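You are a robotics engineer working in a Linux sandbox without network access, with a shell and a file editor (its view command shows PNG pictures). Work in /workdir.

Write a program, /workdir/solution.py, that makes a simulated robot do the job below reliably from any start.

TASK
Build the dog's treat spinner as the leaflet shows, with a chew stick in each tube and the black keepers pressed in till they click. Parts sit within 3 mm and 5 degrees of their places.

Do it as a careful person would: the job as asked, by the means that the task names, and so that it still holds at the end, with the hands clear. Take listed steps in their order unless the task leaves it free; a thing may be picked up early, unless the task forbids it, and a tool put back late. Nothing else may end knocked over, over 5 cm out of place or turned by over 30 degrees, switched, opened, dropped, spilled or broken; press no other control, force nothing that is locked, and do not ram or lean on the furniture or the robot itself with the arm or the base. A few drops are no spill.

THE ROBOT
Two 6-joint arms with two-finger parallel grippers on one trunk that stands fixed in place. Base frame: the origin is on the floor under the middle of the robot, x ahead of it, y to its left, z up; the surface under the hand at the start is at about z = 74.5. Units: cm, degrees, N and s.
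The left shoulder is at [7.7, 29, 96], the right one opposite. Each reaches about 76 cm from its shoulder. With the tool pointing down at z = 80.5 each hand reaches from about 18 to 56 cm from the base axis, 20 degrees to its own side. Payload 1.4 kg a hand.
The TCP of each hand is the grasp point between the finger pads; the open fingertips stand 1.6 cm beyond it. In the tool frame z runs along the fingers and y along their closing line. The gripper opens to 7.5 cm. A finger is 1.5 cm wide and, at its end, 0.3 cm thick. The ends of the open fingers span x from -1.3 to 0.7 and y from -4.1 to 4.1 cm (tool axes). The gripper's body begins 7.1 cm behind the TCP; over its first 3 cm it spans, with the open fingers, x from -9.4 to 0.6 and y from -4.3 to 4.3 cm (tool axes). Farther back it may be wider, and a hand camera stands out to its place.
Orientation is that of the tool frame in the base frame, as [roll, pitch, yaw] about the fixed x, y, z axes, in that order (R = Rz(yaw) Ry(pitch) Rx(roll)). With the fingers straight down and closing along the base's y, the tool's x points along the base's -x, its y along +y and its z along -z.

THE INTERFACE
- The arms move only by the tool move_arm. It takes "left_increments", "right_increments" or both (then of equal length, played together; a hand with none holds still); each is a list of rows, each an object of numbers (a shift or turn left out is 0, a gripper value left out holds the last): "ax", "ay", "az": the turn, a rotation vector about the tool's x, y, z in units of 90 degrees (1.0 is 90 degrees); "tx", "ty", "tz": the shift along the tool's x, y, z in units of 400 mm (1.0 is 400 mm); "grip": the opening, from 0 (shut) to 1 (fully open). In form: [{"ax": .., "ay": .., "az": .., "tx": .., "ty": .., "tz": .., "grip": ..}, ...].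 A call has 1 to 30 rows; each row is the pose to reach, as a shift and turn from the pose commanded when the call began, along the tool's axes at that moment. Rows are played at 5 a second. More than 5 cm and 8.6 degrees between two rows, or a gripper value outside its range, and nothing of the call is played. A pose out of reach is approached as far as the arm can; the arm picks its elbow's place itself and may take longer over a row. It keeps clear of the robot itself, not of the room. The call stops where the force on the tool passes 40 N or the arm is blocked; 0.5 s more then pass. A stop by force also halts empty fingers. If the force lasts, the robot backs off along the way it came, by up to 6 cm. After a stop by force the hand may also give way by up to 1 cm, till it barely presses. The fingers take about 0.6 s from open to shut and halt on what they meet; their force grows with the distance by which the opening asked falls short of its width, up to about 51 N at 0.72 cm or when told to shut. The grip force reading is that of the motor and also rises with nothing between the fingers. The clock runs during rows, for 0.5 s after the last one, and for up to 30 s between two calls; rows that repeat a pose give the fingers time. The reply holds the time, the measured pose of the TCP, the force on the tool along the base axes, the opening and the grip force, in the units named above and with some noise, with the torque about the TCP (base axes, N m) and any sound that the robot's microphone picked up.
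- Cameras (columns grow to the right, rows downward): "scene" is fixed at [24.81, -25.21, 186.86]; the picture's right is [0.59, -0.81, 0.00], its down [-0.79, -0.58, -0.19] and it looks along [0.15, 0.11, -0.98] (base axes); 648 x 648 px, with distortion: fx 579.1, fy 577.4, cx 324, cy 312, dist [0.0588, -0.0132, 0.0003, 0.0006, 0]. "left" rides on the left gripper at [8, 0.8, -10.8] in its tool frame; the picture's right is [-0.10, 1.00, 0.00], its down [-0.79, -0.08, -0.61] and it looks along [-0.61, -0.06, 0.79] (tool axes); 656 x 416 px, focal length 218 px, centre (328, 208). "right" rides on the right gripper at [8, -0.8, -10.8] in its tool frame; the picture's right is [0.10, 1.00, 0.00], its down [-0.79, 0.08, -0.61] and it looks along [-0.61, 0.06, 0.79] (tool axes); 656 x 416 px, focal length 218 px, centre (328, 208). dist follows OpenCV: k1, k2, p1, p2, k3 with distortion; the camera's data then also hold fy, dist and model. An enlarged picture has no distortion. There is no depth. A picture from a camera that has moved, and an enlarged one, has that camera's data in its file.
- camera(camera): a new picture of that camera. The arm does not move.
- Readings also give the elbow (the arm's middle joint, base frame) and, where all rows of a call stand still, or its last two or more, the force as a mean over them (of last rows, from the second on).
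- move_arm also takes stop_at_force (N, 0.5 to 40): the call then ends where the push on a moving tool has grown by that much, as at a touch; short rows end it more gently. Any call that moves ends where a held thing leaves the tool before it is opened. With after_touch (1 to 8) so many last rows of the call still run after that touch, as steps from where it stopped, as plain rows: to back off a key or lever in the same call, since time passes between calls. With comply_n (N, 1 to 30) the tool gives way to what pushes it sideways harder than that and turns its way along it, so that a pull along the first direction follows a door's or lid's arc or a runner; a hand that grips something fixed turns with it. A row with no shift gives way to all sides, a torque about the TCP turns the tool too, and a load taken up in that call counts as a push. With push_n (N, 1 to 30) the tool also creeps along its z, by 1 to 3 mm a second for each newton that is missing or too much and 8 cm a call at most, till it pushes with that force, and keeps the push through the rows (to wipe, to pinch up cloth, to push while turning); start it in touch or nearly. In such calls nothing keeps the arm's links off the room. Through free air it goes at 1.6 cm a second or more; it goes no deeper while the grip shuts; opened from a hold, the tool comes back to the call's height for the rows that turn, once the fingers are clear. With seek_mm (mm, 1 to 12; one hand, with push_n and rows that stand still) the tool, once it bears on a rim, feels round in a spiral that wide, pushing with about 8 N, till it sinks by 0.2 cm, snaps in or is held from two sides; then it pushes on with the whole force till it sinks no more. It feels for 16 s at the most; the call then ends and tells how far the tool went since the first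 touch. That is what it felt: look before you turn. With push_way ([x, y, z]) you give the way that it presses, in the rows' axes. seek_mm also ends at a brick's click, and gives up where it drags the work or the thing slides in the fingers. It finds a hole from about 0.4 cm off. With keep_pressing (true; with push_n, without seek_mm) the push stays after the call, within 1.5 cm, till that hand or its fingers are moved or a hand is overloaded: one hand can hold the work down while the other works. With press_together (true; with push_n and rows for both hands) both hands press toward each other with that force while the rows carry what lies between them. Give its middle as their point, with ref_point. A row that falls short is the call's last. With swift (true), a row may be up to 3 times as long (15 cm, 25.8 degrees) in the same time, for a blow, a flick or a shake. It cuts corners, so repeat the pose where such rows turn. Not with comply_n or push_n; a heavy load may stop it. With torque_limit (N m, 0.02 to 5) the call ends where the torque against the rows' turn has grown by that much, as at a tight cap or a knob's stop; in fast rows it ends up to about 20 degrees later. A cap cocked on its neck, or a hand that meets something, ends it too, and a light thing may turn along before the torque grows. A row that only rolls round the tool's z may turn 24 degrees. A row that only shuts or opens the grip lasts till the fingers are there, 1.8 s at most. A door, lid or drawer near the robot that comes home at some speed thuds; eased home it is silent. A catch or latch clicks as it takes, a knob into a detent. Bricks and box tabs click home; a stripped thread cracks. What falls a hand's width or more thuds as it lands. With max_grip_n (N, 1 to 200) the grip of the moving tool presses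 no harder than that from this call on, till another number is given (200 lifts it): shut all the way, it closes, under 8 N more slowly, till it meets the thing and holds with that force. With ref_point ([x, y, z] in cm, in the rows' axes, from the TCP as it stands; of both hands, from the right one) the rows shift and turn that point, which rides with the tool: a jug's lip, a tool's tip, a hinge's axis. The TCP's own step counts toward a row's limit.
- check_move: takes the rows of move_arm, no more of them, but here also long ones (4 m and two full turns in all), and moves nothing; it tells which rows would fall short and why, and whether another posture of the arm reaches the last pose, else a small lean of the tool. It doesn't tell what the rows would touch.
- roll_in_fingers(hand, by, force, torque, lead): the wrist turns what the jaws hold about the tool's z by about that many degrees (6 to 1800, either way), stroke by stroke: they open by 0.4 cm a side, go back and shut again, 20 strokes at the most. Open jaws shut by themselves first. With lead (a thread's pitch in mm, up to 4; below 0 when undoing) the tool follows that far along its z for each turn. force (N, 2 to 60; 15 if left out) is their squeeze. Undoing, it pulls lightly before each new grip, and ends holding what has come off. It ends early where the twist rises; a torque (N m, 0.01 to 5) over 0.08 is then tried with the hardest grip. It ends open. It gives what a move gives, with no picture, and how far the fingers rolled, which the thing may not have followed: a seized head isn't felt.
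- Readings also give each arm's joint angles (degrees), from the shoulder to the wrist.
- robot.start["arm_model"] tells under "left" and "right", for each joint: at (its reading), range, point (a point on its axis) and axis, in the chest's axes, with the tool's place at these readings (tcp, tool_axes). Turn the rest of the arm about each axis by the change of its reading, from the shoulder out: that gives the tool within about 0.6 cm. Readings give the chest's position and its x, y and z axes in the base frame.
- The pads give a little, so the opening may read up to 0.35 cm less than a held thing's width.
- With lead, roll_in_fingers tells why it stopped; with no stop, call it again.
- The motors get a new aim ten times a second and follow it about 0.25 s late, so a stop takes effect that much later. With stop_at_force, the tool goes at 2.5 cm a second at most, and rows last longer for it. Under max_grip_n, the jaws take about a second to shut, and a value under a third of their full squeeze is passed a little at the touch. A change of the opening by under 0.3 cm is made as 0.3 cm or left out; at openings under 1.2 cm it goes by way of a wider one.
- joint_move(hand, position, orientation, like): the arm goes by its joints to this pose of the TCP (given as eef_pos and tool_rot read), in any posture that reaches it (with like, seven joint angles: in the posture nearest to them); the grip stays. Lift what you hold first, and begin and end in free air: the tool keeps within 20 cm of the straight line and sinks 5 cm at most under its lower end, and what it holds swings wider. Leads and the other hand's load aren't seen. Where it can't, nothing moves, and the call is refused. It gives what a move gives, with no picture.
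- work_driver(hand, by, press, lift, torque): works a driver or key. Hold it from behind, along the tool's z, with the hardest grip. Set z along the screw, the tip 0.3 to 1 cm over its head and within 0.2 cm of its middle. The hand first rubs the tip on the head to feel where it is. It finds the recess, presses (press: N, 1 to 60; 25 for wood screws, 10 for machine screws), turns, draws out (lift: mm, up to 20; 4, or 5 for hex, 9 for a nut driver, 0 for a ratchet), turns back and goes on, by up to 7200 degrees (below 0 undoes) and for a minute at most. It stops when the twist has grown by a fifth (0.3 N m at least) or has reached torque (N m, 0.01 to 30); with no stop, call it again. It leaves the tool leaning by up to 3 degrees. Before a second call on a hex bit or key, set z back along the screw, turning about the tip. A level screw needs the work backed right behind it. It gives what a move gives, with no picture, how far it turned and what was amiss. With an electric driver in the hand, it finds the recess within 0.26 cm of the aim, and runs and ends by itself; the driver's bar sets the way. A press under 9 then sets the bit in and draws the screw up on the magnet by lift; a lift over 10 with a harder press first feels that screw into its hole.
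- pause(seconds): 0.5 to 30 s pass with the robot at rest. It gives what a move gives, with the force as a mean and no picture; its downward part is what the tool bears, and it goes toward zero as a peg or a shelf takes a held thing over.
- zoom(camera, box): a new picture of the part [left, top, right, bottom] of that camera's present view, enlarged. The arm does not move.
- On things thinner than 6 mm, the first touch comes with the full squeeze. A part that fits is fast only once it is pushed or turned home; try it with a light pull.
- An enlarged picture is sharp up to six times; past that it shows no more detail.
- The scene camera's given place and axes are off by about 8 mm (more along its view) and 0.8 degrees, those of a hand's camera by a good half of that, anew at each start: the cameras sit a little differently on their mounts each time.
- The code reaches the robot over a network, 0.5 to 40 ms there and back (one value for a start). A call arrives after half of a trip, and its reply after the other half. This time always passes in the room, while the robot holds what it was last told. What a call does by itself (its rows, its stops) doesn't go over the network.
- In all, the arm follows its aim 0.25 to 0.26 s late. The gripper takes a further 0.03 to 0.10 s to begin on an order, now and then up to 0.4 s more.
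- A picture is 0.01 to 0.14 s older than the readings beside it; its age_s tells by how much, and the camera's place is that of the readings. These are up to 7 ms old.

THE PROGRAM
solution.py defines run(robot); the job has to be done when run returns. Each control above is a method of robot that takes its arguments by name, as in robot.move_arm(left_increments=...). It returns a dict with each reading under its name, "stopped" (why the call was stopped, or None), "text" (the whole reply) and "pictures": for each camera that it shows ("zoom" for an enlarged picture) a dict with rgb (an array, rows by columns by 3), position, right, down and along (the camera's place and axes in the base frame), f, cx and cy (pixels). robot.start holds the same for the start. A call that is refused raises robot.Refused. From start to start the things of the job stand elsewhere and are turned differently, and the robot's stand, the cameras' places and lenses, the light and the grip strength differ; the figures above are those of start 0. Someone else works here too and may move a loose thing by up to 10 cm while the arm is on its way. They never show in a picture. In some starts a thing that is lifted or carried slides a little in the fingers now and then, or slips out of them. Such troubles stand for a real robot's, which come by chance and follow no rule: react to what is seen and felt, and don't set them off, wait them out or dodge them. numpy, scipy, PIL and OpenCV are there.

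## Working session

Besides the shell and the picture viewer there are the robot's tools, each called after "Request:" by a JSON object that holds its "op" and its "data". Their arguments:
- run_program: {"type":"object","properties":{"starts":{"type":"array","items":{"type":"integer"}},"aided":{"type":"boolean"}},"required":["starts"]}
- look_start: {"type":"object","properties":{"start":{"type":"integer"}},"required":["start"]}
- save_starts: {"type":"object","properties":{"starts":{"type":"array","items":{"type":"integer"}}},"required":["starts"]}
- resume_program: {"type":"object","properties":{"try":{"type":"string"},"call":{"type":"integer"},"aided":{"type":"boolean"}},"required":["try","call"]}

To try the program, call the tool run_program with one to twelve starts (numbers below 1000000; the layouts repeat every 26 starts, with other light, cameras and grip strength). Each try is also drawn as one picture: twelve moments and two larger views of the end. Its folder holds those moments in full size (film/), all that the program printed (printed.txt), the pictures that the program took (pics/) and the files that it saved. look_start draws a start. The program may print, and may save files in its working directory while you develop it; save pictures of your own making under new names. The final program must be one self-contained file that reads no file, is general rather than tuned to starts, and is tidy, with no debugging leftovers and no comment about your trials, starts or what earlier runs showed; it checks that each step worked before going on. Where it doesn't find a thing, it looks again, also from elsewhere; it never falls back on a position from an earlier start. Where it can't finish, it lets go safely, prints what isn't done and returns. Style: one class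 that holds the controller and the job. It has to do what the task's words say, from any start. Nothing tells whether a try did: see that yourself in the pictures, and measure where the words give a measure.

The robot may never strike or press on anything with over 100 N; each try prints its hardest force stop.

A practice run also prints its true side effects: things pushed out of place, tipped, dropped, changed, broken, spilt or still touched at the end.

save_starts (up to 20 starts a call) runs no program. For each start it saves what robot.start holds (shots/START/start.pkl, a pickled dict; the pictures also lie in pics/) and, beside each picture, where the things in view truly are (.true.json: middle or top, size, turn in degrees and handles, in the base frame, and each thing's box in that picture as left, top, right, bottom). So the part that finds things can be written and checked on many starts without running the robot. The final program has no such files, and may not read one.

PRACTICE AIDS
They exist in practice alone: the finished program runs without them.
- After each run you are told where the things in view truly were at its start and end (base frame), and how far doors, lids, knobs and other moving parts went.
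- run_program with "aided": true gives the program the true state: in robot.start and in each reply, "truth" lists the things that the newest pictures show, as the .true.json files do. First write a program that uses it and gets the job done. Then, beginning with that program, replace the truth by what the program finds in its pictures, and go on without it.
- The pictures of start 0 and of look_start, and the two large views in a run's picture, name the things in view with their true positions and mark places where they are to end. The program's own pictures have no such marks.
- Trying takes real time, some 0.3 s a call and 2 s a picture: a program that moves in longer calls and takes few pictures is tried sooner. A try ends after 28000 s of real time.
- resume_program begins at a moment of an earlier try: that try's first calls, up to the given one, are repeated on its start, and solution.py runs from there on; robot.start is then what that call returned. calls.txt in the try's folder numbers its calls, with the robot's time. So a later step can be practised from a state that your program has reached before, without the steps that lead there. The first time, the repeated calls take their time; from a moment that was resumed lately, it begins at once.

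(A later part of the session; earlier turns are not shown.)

```bash
cd /workdir; ls; ls src tools tmp runs; wc -l src/*.py; cat src/10_geom.py src/20_shapes.py
```

```text
pics
runs
shots
solution.py
src
start0
tmp
tools
runs:
002_start1
004_start4
005_start30
005_start4
006_start18
006_start6
007_start2
007_start25

src:
10_geom.py
20_shapes.py
25_grasps.py
30_vision.py
40_robot.py
70_plan.py

tmp:
a.png
b.png
cal1.pkl
cal1.py
cal2.pkl
cal2.py
cal3.py
cal4.py
sol.py

tools:
build.py
core.py
kin0.py
mont.py
tab.py
u.py
   82 src/10_geom.py
  220 src/20_shapes.py
   83 src/25_grasps.py
  171 src/30_vision.py
  183 src/40_robot.py
  138 src/70_plan.py
  877 total
"""Builds the dog's treat spinner: posts, tubes, keepers and chew sticks, in the leaflet's order.

Things are found and followed by fitting edge models to the camera pictures. Each hand camera is
located against the work board, which shows where the soft arm truly is. A planner chooses grasps
and regrasps that are in reach and clear, and each step is checked by eye before the next begins.
Lengths are in cm and angles in radians; poses are 4 x 4 matrices, in the board's frame unless noted.
"""
import functools
import itertools
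from types import SimpleNamespace as Record

import cv2
import numpy as np
from scipy.spatial import ConvexHull, cKDTree
from scipy.spatial.transform import Rotation

DEG = np.pi / 180
X, Y, Z = np.eye(3)


# ---------------------------------------------------------------- poses

def rot(axis, angle):
    """Rotation matrices about a coordinate axis (0, 1 or 2)."""
    angle = np.asarray(angle, float)
    i, j = (axis + 1) % 3, (axis + 2) % 3
    R = np.zeros(angle.shape + (3, 3))
    R[..., axis, axis] = 1
    R[..., i, i] = R[..., j, j] = np.cos(angle)
    R[..., j, i] = np.sin(angle)
    R[..., i, j] = -np.sin(angle)
    return R


def pose(R, p=(0, 0, 0)):
    T = np.zeros(np.broadcast_shapes(np.shape(R)[:-2], np.shape(p)[:-1]) + (4, 4))
    T[..., :3, :3], T[..., :3, 3], T[..., 3, 3] = R, p, 1
    return T


def shift(p):
    return pose(np.eye(3), p)


def inverse(T):
    R = np.swapaxes(T[..., :3, :3], -1, -2)
    return pose(R, -(R @ T[..., :3, 3:])[..., 0])


def apply(T, points):
    """Points (n x 3) carried by one pose or by a stack of poses."""
    return np.asarray(points) @ np.swapaxes(T[..., :3, :3], -1, -2) + T[..., None, :3, 3]


def twist(v, pivot):
    """The motion that turns by the rotation vector v[3:] about pivot and shifts by v[:3]."""
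    R = Rotation.from_rotvec(v[..., 3:]).as_matrix()
    return pose(R, pivot - R @ pivot + v[..., :3])


def difference(A, B):
    """Shift and rotation vector, along the base axes, that take pose B to pose A."""
    turn = Rotation.from_matrix(A[:3, :3] @ B[:3, :3].T).as_rotvec()
    return np.r_[A[:3, 3] - B[:3, 3], turn]


def apart(A, B):
    """Distance and angle between two poses."""
    v = difference(A, B)
    return np.linalg.norm(v[:3]), np.linalg.norm(v[3:])


def spread(shifts, turns, R=np.eye(3)):
    """Covariance of a pose, from its deviations (cm, degrees) along and about the axes of R."""
    root = np.kron(np.eye(2), R) * np.r_[np.ones(3) * shifts, np.ones(3) * turns * DEG]
    return root @ root.T


def unit(v):
    return v / np.maximum(np.linalg.norm(v, axis=-1, keepdims=True), 1e-9)


# ---------------------------------------------------------------- shapes

def box(x, y, z):
    """Corners of a box; each extent is a (low, high) pair or a half width."""
    return np.array(list(itertools.product(*[e if np.ndim(e) else (-e, e) for e in (x, y, z)])), float)


def drum(radius, low, high, sides=32):
    a = np.arange(sides) * 2 * np.pi / sides
    return np.vstack([np.c_[radius * np.cos(a), radius * np.sin(a), np.full(sides, z)] for z in (low, high)])


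def convex(points):
    hull = ConvexHull(points)
    corners = hull.points[hull.vertices]
    centre = (corners.min(0) + corners.max(0)) / 2
    return Record(hull=hull, planes=np.unique(hull.equations.round(6) + 0.0, axis=0), corners=corners,
                  centre=centre, radius=np.linalg.norm(corners - centre, axis=1).max())


def outside(solid, points):
    """How far points lie outside the farthest face of a convex solid."""
    return (points @ solid.planes[:, :3].T + solid.planes[:, 3]).max(-1)


def sample_edges(edges, step):
    """Evenly spaced rows of (point, direction, two face normals) on edges given as (from, to, normals)."""
    edges = np.array(edges, float)
    length = np.linalg.norm(edges[:, 1] - edges[:, 0], axis=1)
    ends = np.cumsum(length)
    at = np.arange(step / 2, ends[-1], step)
    k = np.searchsorted(ends, at)
    rows = edges[k]
    way = unit(rows[:, 1] - rows[:, 0])
    rows[:, 0], rows[:, 1] = rows[:, 1] - way * (ends[k] - at)[:, None], way
    return rows


def thinned(points, step):
    return points[np.unique(np.floor(points / step), axis=0, return_index=True)[1]]


def make_shape(pieces, step, marks=(), blocks=()):
    """A shape of convex pieces, with outlines (marks) on level faces and plain blocks to keep clear of."""
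    solids, rows = [convex(p) for p in pieces], []
    for solid in solids:
        hull, edges = solid.hull, []
        for i, j in itertools.product(range(len(hull.simplices)), range(3)):
            a, b = hull.equations[[i, hull.neighbors[i, j]], :3]
            if i < hull.neighbors[i, j] and a @ b < 0.9999:
                edges.append([*hull.points[np.delete(hull.simplices[i], j)], a, b])
        own = sample_edges(edges, step)
        P, _, A, B = own.transpose(1, 0, 2)
        cos = (A * B).sum(1, keepdims=True)
        probes = np.array([P + 0.01 * A - 0.03 * unit(B - cos * A), P + 0.01 * B - 0.03 * unit(A - cos * B),
                           P + 0.02 * (A + B)])
        covered = np.zeros(probes.shape[:2], bool)
        for other in solids:
            covered |= outside(other, probes) < 0
        rows.append(own[np.where(covered[0] == covered[1], ~covered[0], covered[2])])
    for line in marks:
        rows.append(sample_edges([[a, b, Z, Z] for a, b in zip(line, line[1:])], min(step, 0.35)))
    P, way, A, B = np.concatenate(rows).transpose(1, 0, 2)
    cos = (A * B).sum(1)
    corners = np.vstack([s.corners for s in solids])
    return Record(solids=solids, points=P, ways=way, faces=(A, B), crease=(cos < 0.6) | (cos > 0.9999),
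                  corners=corners, blocks=blocks, skin=thinned(np.vstack([corners, P]), 0.7))


def oblong(x, y, z, half_x, half_y):
    return np.array([(x + i * half_x, y + j * half_y, z) for i, j in ((1, 1), (1, -1), (-1, -1), (-1, 1), (1, 1))])


def arc(radius, z, first=0, last=360):
    a = np.linspace(first, last, 33) * DEG
    return np.c_[radius * np.cos(a), radius * np.sin(a), np.full(33, z)]


def rounded(corners, radius):
    """A box with its edges rounded off."""
    centre = corners.mean(0)
    inner = corners - radius * np.sign(corners - centre)
    dents = [np.roll([1, 0.41, 0.41], k) for k in range(3)]
    return np.vstack([inner + radius * d * np.sign(corners - centre) for d in dents])


# The board's frame lies in the middle of its top, x away from the robot. Each part's frame lies in
# its middle and is parallel to the board's once the part is built in.
BASE_TOP, TABLE_TOP = 2.2, -0.8
POST_Y = 6.2 * np.array([1.5, 0.5, -0.5, -1.5])
TUBE_Y = (POST_Y[1:] + POST_Y[:-1]) / 2
POST_RACK = [(-4.0, 20.75 + 5.5 * k, 1.6) for k in range(4)]
KEEPER_RACK = [(-12.5, 20.75 + 5.5 * k, 1.1) for k in range(4)]
CUPS = [(-12.5, -21.0 - 7.0 * k, 0.0) for k in range(3)]
HALF_TURN = pose(rot(2, np.pi))


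def board_shape():
    pieces = [box(17, 41, (TABLE_TOP, 0)), box(8.5, 13.5, (0, BASE_TOP)),
              box((-6.2, -1.8), (18.5, 39.5), (0, 1.6)), box((-14.5, -10.5), (18.5, 39.5), (0, 1.1))]
    pieces += [drum(1.65, 0, 2.0) + cup for cup in CUPS]
    bone = np.vstack([arc(0.93, BASE_TOP, 143, -90) + (0.76, 3.33, 0), (0.75, 0, BASE_TOP)])
    marks = [oblong(0, y, BASE_TOP, 1.41, 0.61) for y in POST_Y]
    marks += [oblong(*hole, 1.47, 0.67) for hole in POST_RACK] + [oblong(*hole, 0.49, 0.87) for hole in KEEPER_RACK]
    marks += [bone * (i, j, 1) - 5.69 * X for i in (1, -1) for j in (1, -1)]
    return make_shape(pieces, 0.7, marks, pieces[:4] + [drum(1.7, 0, 2.0, 8) + cup for cup in CUPS])


def post_shape():
    prong = np.vstack([box((0.44, 2), 0.89, (4.2, 5.98)), box((0.66, 2), 0.89, (4.2, 6.2))])
    tenon = np.vstack([box(1.4, 0.61, (-6.0, -4.6)), box(1.2, 0.45, (-6.2, -4.6))])
    return make_shape([box(2, 0.89, (-4.6, 4.2)), prong, prong * (-1, 1, 1), tenon], 0.25,
                      blocks=[box(2, 0.9, (-4.6, 6.2)), box(1.4, 0.6, (-6.2, -4.6))])


def keeper_shape():
    cap = box(1.98, 0.87, (-0.18, 1.2))
    tongue = np.vstack([box(0.4, 0.78, (-1.05, -0.18)), box(0.25, 0.78, (-1.2, -0.18))])
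    shape = make_shape([rounded(cap, 0.15), tongue], 0.15, blocks=[cap, box(0.4, 0.8, (-1.2, -0.2))])
    shape.crease[:] = False
    return shape


def tube_shape():
    lay, axle = rot(0, 90 * DEG), 2.1 * Z
    pins = [drum(radius, side * start, side * end, 16) @ lay + axle
            for side in (1, -1) for radius, start, end in ((0.41, 2.02, 3.0), (0.72, 1.75, 2.02))]
    return make_shape([drum(1.9, -4.75, 4.75, 48)] + pins, 0.2, [arc(1.54, 4.75)],
                      [drum(1.92, -4.75, 4.75, 20), box(0.4, 3.0, 0.4) + axle])


SHAPES = {"board": board_shape(), "post": post_shape(), "keeper": keeper_shape(), "tube": tube_shape(),
          "stick": make_shape([drum(0.95, -4.8, 4.8)], 0.3, blocks=[drum(1.0, -4.8, 4.8, 12)])}


# ---------------------------------------------------------------- arms

SIDE = {"left": 1, "right": -1}
JOINT_LOW = np.array([-140, -88, -88, -178, -88, -118]) * DEG
JOINT_HIGH = np.array([140, 118, 85, -2, 88, 118]) * DEG
POINT_DOWN = np.diag([-1.0, 1, -1])
FULL_OPENING = 7.5
REST = {hand: np.array([42 * side, -28, 8, -75, 0, 0]) * DEG for hand, side in SIDE.items()}


def arm_frames(hand, q):
    """Frames of the shoulder, elbow, forearm's end, wrist and tool at the joint angles q."""
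    T, frames = pose(rot(2, q[..., 0]), (6, 30 * SIDE[hand], 96)), []
    for k, (axis, link) in enumerate([(1, (2, 0, 0)), (1, (0, 0, 26.4)), (1, (24.5, 0, 6)), (0, (0, 0, -7.4))]):
        T = T @ pose(rot(axis, q[..., k + 1]), link)
        frames.append(T)
    return frames + [T @ pose(rot(2, q[..., 5])) @ pose(POINT_DOWN, (-4.4, 0, -16.63))]


def solve_arm(hand, T):
    """Joint angles, with their margin, for tool poses in the robot's base frame."""
    R = T[..., :3, :3]
    wrist = T[..., :3, 3] - R @ (4.4, 0, 16.63) - (6, 30 * SIDE[hand], 96)
    swing = np.arctan2(wrist[..., 1], wrist[..., 0])
    M = rot(2, -swing) @ R @ POINT_DOWN
    pitch = np.arctan2(M[..., 0, 2], M[..., 2, 2])
    out = np.hypot(wrist[..., 0], wrist[..., 1]) - 2 + 7.4 * np.sin(pitch)
    up = wrist[..., 2] + 7.4 * np.cos(pitch)
    upper, fore = 26.4, np.hypot(24.5, 6)
    bend = np.arccos(np.clip((out ** 2 + up ** 2 - upper ** 2 - fore ** 2) / (2 * upper * fore), -1, 1))
    lean = np.arctan2(out, up) - np.arctan2(fore * np.sin(bend), upper + fore * np.cos(bend))
    elbow = bend - np.arctan2(24.5, 6)
    q = np.stack([swing, lean, elbow, pitch - lean - elbow, -np.arcsin(np.clip(M[..., 1, 2], -1, 1)),
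                  np.arctan2(M[..., 1, 0], M[..., 1, 1])], -1)
    return q, joint_margin(q)


def joint_margin(q):
    """How many degrees the joints keep from their ends and from a stretched elbow."""
    bend = q[..., 2] + np.arctan2(24.5, 6)
    return np.minimum(np.minimum(q - JOINT_LOW, JOINT_HIGH - q).min(-1), (bend - 15 * DEG) / 2) / DEG


def hand_pieces(opening):
    """Convex pieces of a hand in its tool frame: fingertips, the rest of the fingers, slide and motor."""
    levels = [box((back, 0.6), (opening / 2 + inner, opening / 2 + outer), (z, z)) for back, inner, outer, z in
              ((-0.6, 0.02, 0.28, 1.46), (-3.0, 0.16, 0.72, -0.9), (-7.3, 0.3, 2.7, -4.6), (-9.4, 0.3, 2.7, -5.0),
               (-9.4, 0.3, 2.7, -6.8))]
    fingers = [np.vstack(levels[a:b]) * (1, side, 1) for a, b in ((0, 2), (1, 3), (2, 5)) for side in (1, -1)]
    return fingers + [box((-9.4, 0.6), 4.6, (-8.8, -6.1)), drum(3.3, -20, -8.8, 8) - 4.4 * X]


@functools.lru_cache(None)
def hand_balls(width, gap):
    """Balls (x, y, z, radius) that cover a hand, margin included, as it shuts on width from gap a side."""
    def line(a, b, count):
        return np.linspace(a, b, count)

    inner, outer = width / 2 - 0.05, width / 2 + gap
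    half = []
    for y in ((inner, inner, inner + 0.4), (outer + 0.2, outer + 0.65, outer + 2.6)):
        half += [line((0.5, y[0], 1.5, 0.2), (-0.55, y[0], 1.5, 0.2), 3),
                 line((0.5, y[0], 1.5, 0.2), (0.5, y[1], -0.9, 0.25), 5)[1:],
                 line((-0.55, y[0], 1.5, 0.2), (-2.9, y[1], -0.9, 0.25), 6)[1:],
                 line((0.5, y[1], -0.9, 0.25), (0.5, y[2], -4.6, 0.5), 5)[1:],
                 line((-2.9, y[1], -0.9, 0.25), (-6.8, y[2], -4.4, 0.5), 6)[1:],
                 line((-8.1, y[2], -4.8, 0.5), (-9.3, y[2], -5.1, 0.5), 2)]
    side = max(outer + 2.2, 4.0)
    half += [line((0.1, side, -6.8, 1.0), (-8.9, side, -6.8, 1.0), 6),
             line((0.1, 0.8, -6.8, 1.0), (0.1, side, -6.8, 1.0), 4)[:3],
             line((-8.9, 0.8, -6.8, 1.0), (-8.9, side, -6.8, 1.0), 4)[:3],
             line((-1.8, 1.5, -8.0, 2.3), (-7.0, 1.5, -8.0, 2.3), 3)]
    middle = [line((-4.4, 0, -10.5, 4.0), (-4.4, 0, -16.6, 4.6), 3), [(-8.2, 0, -9.8, 2.3), (8.6, 0, -12.0, 2.4)],
              line((0.5, 0, -12.2, 1.4), (6, 0, -12.2, 1.6), 4)]
    half = np.vstack(half)
    return np.float32(np.vstack([half, half * (1, -1, 1, 1)] + middle))


def arm_balls(hand, q):
    """Centres and radii of balls that cover the forearm and the wrist."""
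    _, elbow, end, wrist, _ = arm_frames(hand, q)
    centres = [apply(elbow, [(8, 0, 6), (14, 0, 6), (20, 0, 6)]), apply(end, [(0, 0, 0), (5.5, 0, -2), (5.5, 0, -7.4)])]
    return np.concatenate(centres, -2), np.array([5, 5, 5, 5, 4.5, 4.8])
```

```bash
cd /workdir; cat src/25_grasps.py src/30_vision.py
```

```text
# ---------------------------------------------------------------- grasps and places

FINGER_GAP = 0.3
PAD_POINT = np.array([0, 0, 1.0])


def grasp_lines(kind):
    """Closing directions of a part, each with the width and the points that the pads may aim at."""
    if kind == "post":
        return [(X, 4.0, list(itertools.product([0], (-0.4, 0, 0.4), (-3.8, -2, 0, 1.5, 3, 4.2, 5.4)))),
                (Y, 1.8, list(itertools.product((-1, 0, 1), [0], (-2, 0, 1.5, 3))))]
    if kind == "keeper":
        return [(X, 4.0, list(itertools.product([0], (-0.5, -0.25, 0, 0.25, 0.5), (0.2, 0.5, 0.8, 1.0)))),
                (Y, 1.8, list(itertools.product((-1.6, -1.2, -0.6, 0, 0.6, 1.2, 1.6), [0], (0.2, 0.6, 0.9, 1.15)))),
                (Z, 1.4, list(itertools.product((-1.5, 1.5), (-0.2, 0.2), [0.5])))]
    if kind == "tube":
        return [(rot(2, a) @ X, 3.8, [(0, 0, z) for z in (-2, 0, 2, 3, 4)]) for a in np.arange(0, 180, 15) * DEG]
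    return [(rot(2, a) @ X, 2.0, [(0, 0, z) for z in (0, 2, 3.6, 4.2)]) for a in np.arange(0, 180, 15) * DEG]


@functools.lru_cache(None)
def grasps(kind):
    """All ways to hold a part: tool poses in its frame, widths, and costs that grow as the pads get less of it."""
    shape = SHAPES[kind]
    solids = [convex(block) for block in shape.blocks]
    pad = np.array([(x, 0, z) for x in np.arange(-1.3, 0.6, 0.2) for z in np.arange(-0.7, 1.6, 0.2) if x - z > -2.2])
    poses, widths, costs = [], [], []
    for line, width, aims in grasp_lines(kind):
        across = Z if line[2] == 0 else X
        frames = np.array([np.c_[np.cross(y, across), y, across] for y in (line, -line)])
        turns = np.arange(0, 360, 5 if kind == "keeper" else 10) * DEG
        R = (frames[:, None] @ rot(1, turns)).reshape(-1, 1, 3, 3)
        T = pose(R, np.array(aims) - R @ PAD_POINT).reshape(-1, 4, 4)
        share = (outside(solids[0], apply(T, pad)) < 0).mean(1)
        if kind in ("tube", "stick"):
            touch = apply(T, pad)
            share = 2 * ((np.hypot(touch[..., 0], touch[..., 1]) < 0.3) & (np.abs(touch[..., 2]) < 4.7)).mean(1)
        fits = share > 0.13
        skin = apply(inverse(T), shape.skin)
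        for k, piece in enumerate(hand_pieces(width) + [box((-1.5, 10), 2, (-13.5, -10.5))]):
            near = outside(convex(piece), skin) < (0.6 if k < 6 else 1.0)
            fits &= ~(near & ((np.abs(skin[..., 1]) > width / 2 + 0.05) | (k >= 6))).any(1)
        lever = np.linalg.norm(apply(T, [PAD_POINT])[:, 0], axis=1)
        poses.append(T[fits])
        widths.append(np.full(fits.sum(), width))
        costs.append((3 * np.exp(-share / 0.15) + 0.04 * lever)[fits])
    return Record(T=np.concatenate(poses), width=np.concatenate(widths), cost=np.concatenate(costs))


def place(T, cost=0.0, entry=0.0, proud=0.0, way=(0, 0, 3.0), seat=False):
    """Somewhere to put a part. It comes from T + way, is guided from entry above T, and is let go proud above T."""
    return Record(T=T, cost=cost, entry=entry, proud=proud, way=np.array(way), seat=seat, part=None)


def seats(kind):
    """Where the parts of a kind belong, from left to right."""
    rows, z, entry, proud, way = {"post": (POST_Y, 6.8, 1.6, 0, (0, 0, 3.5)),
                                  "tube": (TUBE_Y, 9.3, 2.0, 0, (-5, 0, 2.7)),
                                  "keeper": (POST_Y, 13.2, 1.0, 0.3, (0, 0, 3.0)),
                                  "stick": (TUBE_Y, 10.2, 8.7, 0.4, (0, 0, 10.2))}[kind]
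    return [place(shift((0, y, z)), 0, entry, proud, way, True) for y in rows]


def column(points):
    """An obstacle: the points and everything under them, since the hands come from above."""
    solid = convex(np.vstack([points, points * (1, 1, 0) - 30 * Z]))
    solid.low, solid.high, solid.planes = solid.corners.min(0), solid.corners.max(0), np.float32(solid.planes)
    return solid


def clearance(centres, radii, obstacles, horizon=1.0):
    """For each set of balls (n x balls x 3), its least room to each obstacle (n x obstacles), up to horizon."""
    room = np.full((len(centres), len(obstacles)), horizon)
    if len(centres):
        radii = np.broadcast_to(radii, centres.shape[1:2])
        low, high = centres.min(0) - radii[:, None] - horizon, centres.max(0) + radii[:, None] + horizon
        for k, solid in enumerate(obstacles):
            near = ((low < solid.high) & (high > solid.low)).all(1)
            if near.any():
                room[:, k] = (outside(solid, centres[:, near]) - radii[near]).min(1).clip(max=horizon)
    return room


# ---------------------------------------------------------------- pictures

EDGE_BINS = 12


def camera_pose(picture):
    R = Rotation.from_matrix(np.array([picture["right"], picture["down"], picture["along"]]).T)
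    return pose(R.as_matrix(), picture["position"])


def make_tile(picture, view):
    """Edges of one enlarged picture: as a list to search, and as distance maps for each direction."""
    rgb = cv2.GaussianBlur(picture["rgb"].astype(np.float32), (0, 0), 0.9)
    tile = Record(view=view, f=picture["f"], centre=np.array([picture["cx"], picture["cy"]]) - 0.5, rgb=rgb,
                  free=np.ones(rgb.shape[:2], np.uint8), maps=None, colours={})
    for piece in view.blinds:
        piece = piece[piece[:, 2] > 1]
        if len(piece) > 2:
            outline = cv2.convexHull(np.int32(piece[:, :2] / piece[:, 2:] * tile.f + tile.centre))
            cv2.fillConvexPoly(tile.free, outline, 0)
            cv2.polylines(tile.free, [outline], True, 0, int(3 + tile.f * 0.02))
    tile.free[[0, 1, -2, -1]] = tile.free[:, [0, 1, -2, -1]] = 0
    tone = cv2.transform(np.sqrt(rgb + 4), np.float32([[0.33, 0.34, 0.33], [0.7, 0, -0.7], [-0.4, 0.8, -0.4]]))
    gx, gy = cv2.Scharr(tone, -1, 1, 0, scale=1 / 32), cv2.Scharr(tone, -1, 0, 1, scale=1 / 32)
    xx, yy, xy = (cv2.transform(g, np.ones((1, 3), np.float32)) for g in (gx * gx, gy * gy, gx * gy))
    power, angle = cv2.cartToPolar(xx - yy, 2 * xy)
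    power, angle = np.sqrt(power), angle / 2
    dx, dy = cv2.polarToCart(power * 1000, angle)
    floor = max(60, 2500 * np.median(power[::4, ::4]))
    v, u = np.nonzero(cv2.Canny(np.int16(dx), np.int16(dy), floor, 1.7 * floor, L2gradient=True) & tile.free)
    tile.pixels, tile.angles = np.c_[u, v], angle[v, u]
    step = np.c_[np.cos(tile.angles), np.sin(tile.angles)]
    step = np.rint(step / np.abs(step).max(1, keepdims=True, initial=1e-6)).astype(int)
    before, here, after = (power[v + k * step[:, 1], u + k * step[:, 0]] for k in (-1, 0, 1))
    peak = np.clip((after - before) / np.maximum(4 * here - 2 * (after + before), 1e-6), -0.5, 0.5)
    tile.edges = tile.pixels + peak[:, None] * step
    tile.tree = cKDTree(np.vstack([edge_keys(tile.edges, tile.angles), np.full(4, 1e5)]))
    return tile


def edge_keys(uv, angle):
    return np.c_[uv, 5 * np.cos(2 * angle), 5 * np.sin(2 * angle)]


def distance_maps(tile):
    """For each direction, the distance in pixels to the nearest edge that runs about that way."""
    if tile.maps is None:
        tile.maps = np.empty((EDGE_BINS,) + tile.free.shape, np.float32)
        for k in range(EDGE_BINS):
            u, v = tile.pixels[np.cos(2 * (tile.angles - k * np.pi / EDGE_BINS)) > np.cos(32 * DEG)].T
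            blank = np.ones(tile.free.shape, np.uint8)
            blank[v, u] = 0
            tile.maps[k] = cv2.distanceTransform(blank, cv2.DIST_L2, 3)
    return tile.maps


def project(tile, points, ways=None):
    """Pixels of points given in the camera's frame and, with ways, the angles of their edges' normals."""
    xy = points[..., :2] / np.maximum(points[..., 2:], 0.01)
    uv = xy * tile.f + tile.centre
    if ways is None:
        return uv
    along = ways[..., :2] - xy * ways[..., 2:]
    return uv, np.arctan2(along[..., 0], -along[..., 1])


def pixel_index(tile, uv):
    rows, columns = tile.free.shape
    return (np.clip(uv[..., 1] + 0.5, 0, rows - 1).astype(np.int32),
            np.clip(uv[..., 0] + 0.5, 0, columns - 1).astype(np.int32))


def hidden(points, eye, things):
    """Which points are out of the eye's sight behind any of the things."""
    blocked = np.zeros(len(points), bool)
    for thing in things:
        back = inverse(thing.T)
        local = apply(back, points)
        rays = apply(back, [eye]) - local
        reach = np.linalg.norm(rays, axis=1)
        rays /= reach[:, None]
        for solid in thing.shape.solids:
            offset = solid.centre - local
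            ahead = np.maximum((offset * rays).sum(1), 0)
            k = np.flatnonzero(~blocked & ((offset ** 2).sum(1) - ahead ** 2 < solid.radius ** 2))
            if len(k):
                slope = rays[k] @ solid.planes[:, :3].T + 1e-12
                cut = -(local[k] @ solid.planes[:, :3].T + solid.planes[:, 3] + 0.02) / slope
                enter = np.where(slope < 0, cut, 0).max(1).clip(0)
                blocked[k] = enter < np.minimum(np.where(slope > 0, cut, np.inf).min(1), reach[k])
    return blocked


def visible_edges(thing, eye):
    """Points and directions of a thing's creases and outline that face the eye."""
    shape = thing.shape
    sight = unit(apply(inverse(thing.T), [eye]) - shape.points)
    a, b = ((face * sight).sum(1) for face in shape.faces)
    keep = (a * b < 0) | (shape.crease & (np.minimum(a, b) > 0.1))
    return apply(thing.T, shape.points[keep]), shape.ways[keep] @ thing.T[:3, :3].T


def sightings(things, views, screens):
    """For each tile, the edge points of the things that it should show past the screening things."""
    found = []
    for view in views:
        eye, back = view.T[:3, 3], inverse(view.T)
        points, ways = (np.vstack(v) for v in zip(*[visible_edges(thing, eye) for thing in things]))
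        local = apply(back, points)
        shown = np.array([tile.free[pixel_index(tile, project(tile, local))] > 0 for tile in view.tiles])
        k = np.flatnonzero(shown.any(0))
        shown[:, k[hidden(points[k], eye, screens + view.screens)]] = False
        found += [Record(tile=tile, points=points[s], ways=ways[s]) for tile, s in zip(view.tiles, shown) if s.sum() > 5]
    return found


def edge_match(seen, motions, slack, most=60):
    """For each motion, how near the moved edge points come to edges; slack (cm) is what counts as near."""
    total, count = 0, 0
    for s in seen:
        stride = len(s.points) // most + 1
        M = (inverse(s.tile.view.T) @ motions).astype(np.float32)
        local = apply(M, np.float32(s.points[::stride]))
        uv, angle = project(s.tile, local, np.float32(s.ways[::stride]) @ np.swapaxes(M[:, :3, :3], 1, 2))
        index = pixel_index(s.tile, uv)
        away = distance_maps(s.tile)[(np.rint(angle * (EDGE_BINS / np.pi)).astype(int) % EDGE_BINS,) + index]
        near = np.maximum(1 - away / (2 + slack * s.tile.f / np.maximum(local[..., 2], 1)), 0)
        total = total + np.where(s.tile.free[index], near, 0.3).mean(1) * len(s.points)
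        count += len(s.points)
    return total / max(count, 1)


def search_motion(seen, pivot, cov, slack, rng, tries=400, rounds=6, most=60):
    """The motion within cov that best lays the points on edges, by a narrowing random search."""
    mean, scatter, stiffness = np.zeros(6), cov, np.linalg.inv(cov)
    for width in np.geomspace(slack, slack / 4, rounds):
        v = np.vstack([mean, rng.multivariate_normal(mean, scatter, tries, method="cholesky")])
        merit = edge_match(seen, twist(v, pivot), width, most) - 0.003 * ((v @ stiffness) * v).sum(1)
        best = v[np.argsort(-merit)[:tries // 16]]
        mean = best[0]
        scatter = 0.5 * (best - mean).T @ (best - mean) / len(best) + 0.08 * scatter
    return mean


def refine_motion(seen, pivot, cov, v, slack):
    """Least-squares fit of the motion v. Returns it, its covariance and the share of points on edges."""
    stiffness = np.linalg.inv(cov)
    for width in (slack, slack, slack / 2, slack / 2, slack / 4, slack / 8, 0, 0, 0):
        normal, pull, hits = stiffness.copy(), -stiffness @ v, []
        motion = twist(v, pivot)
        for s in seen:
            tile, R = s.tile, s.tile.view.T[:3, :3]
            points = apply(motion, s.points)
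            local = (points - tile.view.T[:3, 3]) @ R
            uv, angle = project(tile, local, s.ways @ motion[:3, :3].T @ R)
            away, k = tile.tree.query(edge_keys(uv, angle))
            across = np.c_[np.cos(angle), np.sin(angle)]
            miss = ((tile.tree.data[k, :2] - uv) * across).sum(1)
            scale = tile.f / np.maximum(local[:, 2], 1)
            slope = np.c_[across, -(across * (uv - tile.centre)).sum(1) / tile.f] @ R.T * scale[:, None]
            J = np.c_[slope, np.cross(points - pivot - v[:3], slope)]
            limit = 1.5 + (width + tile.view.blur) * scale
            close = away < limit + 2
            weight = close * np.maximum(1 - (miss / limit) ** 2, 0) ** 2 / (1.2 ** 2 + (3 * tile.view.blur * scale) ** 2)
            normal += (J.T * weight) @ J
            pull += J.T @ (weight * miss)
            hits.append(close & (np.abs(miss) < 0.7 * limit))
        v = v + np.linalg.solve(normal, pull)
    return v, np.linalg.inv(normal), np.concatenate(hits).mean() if hits else 0.0
```

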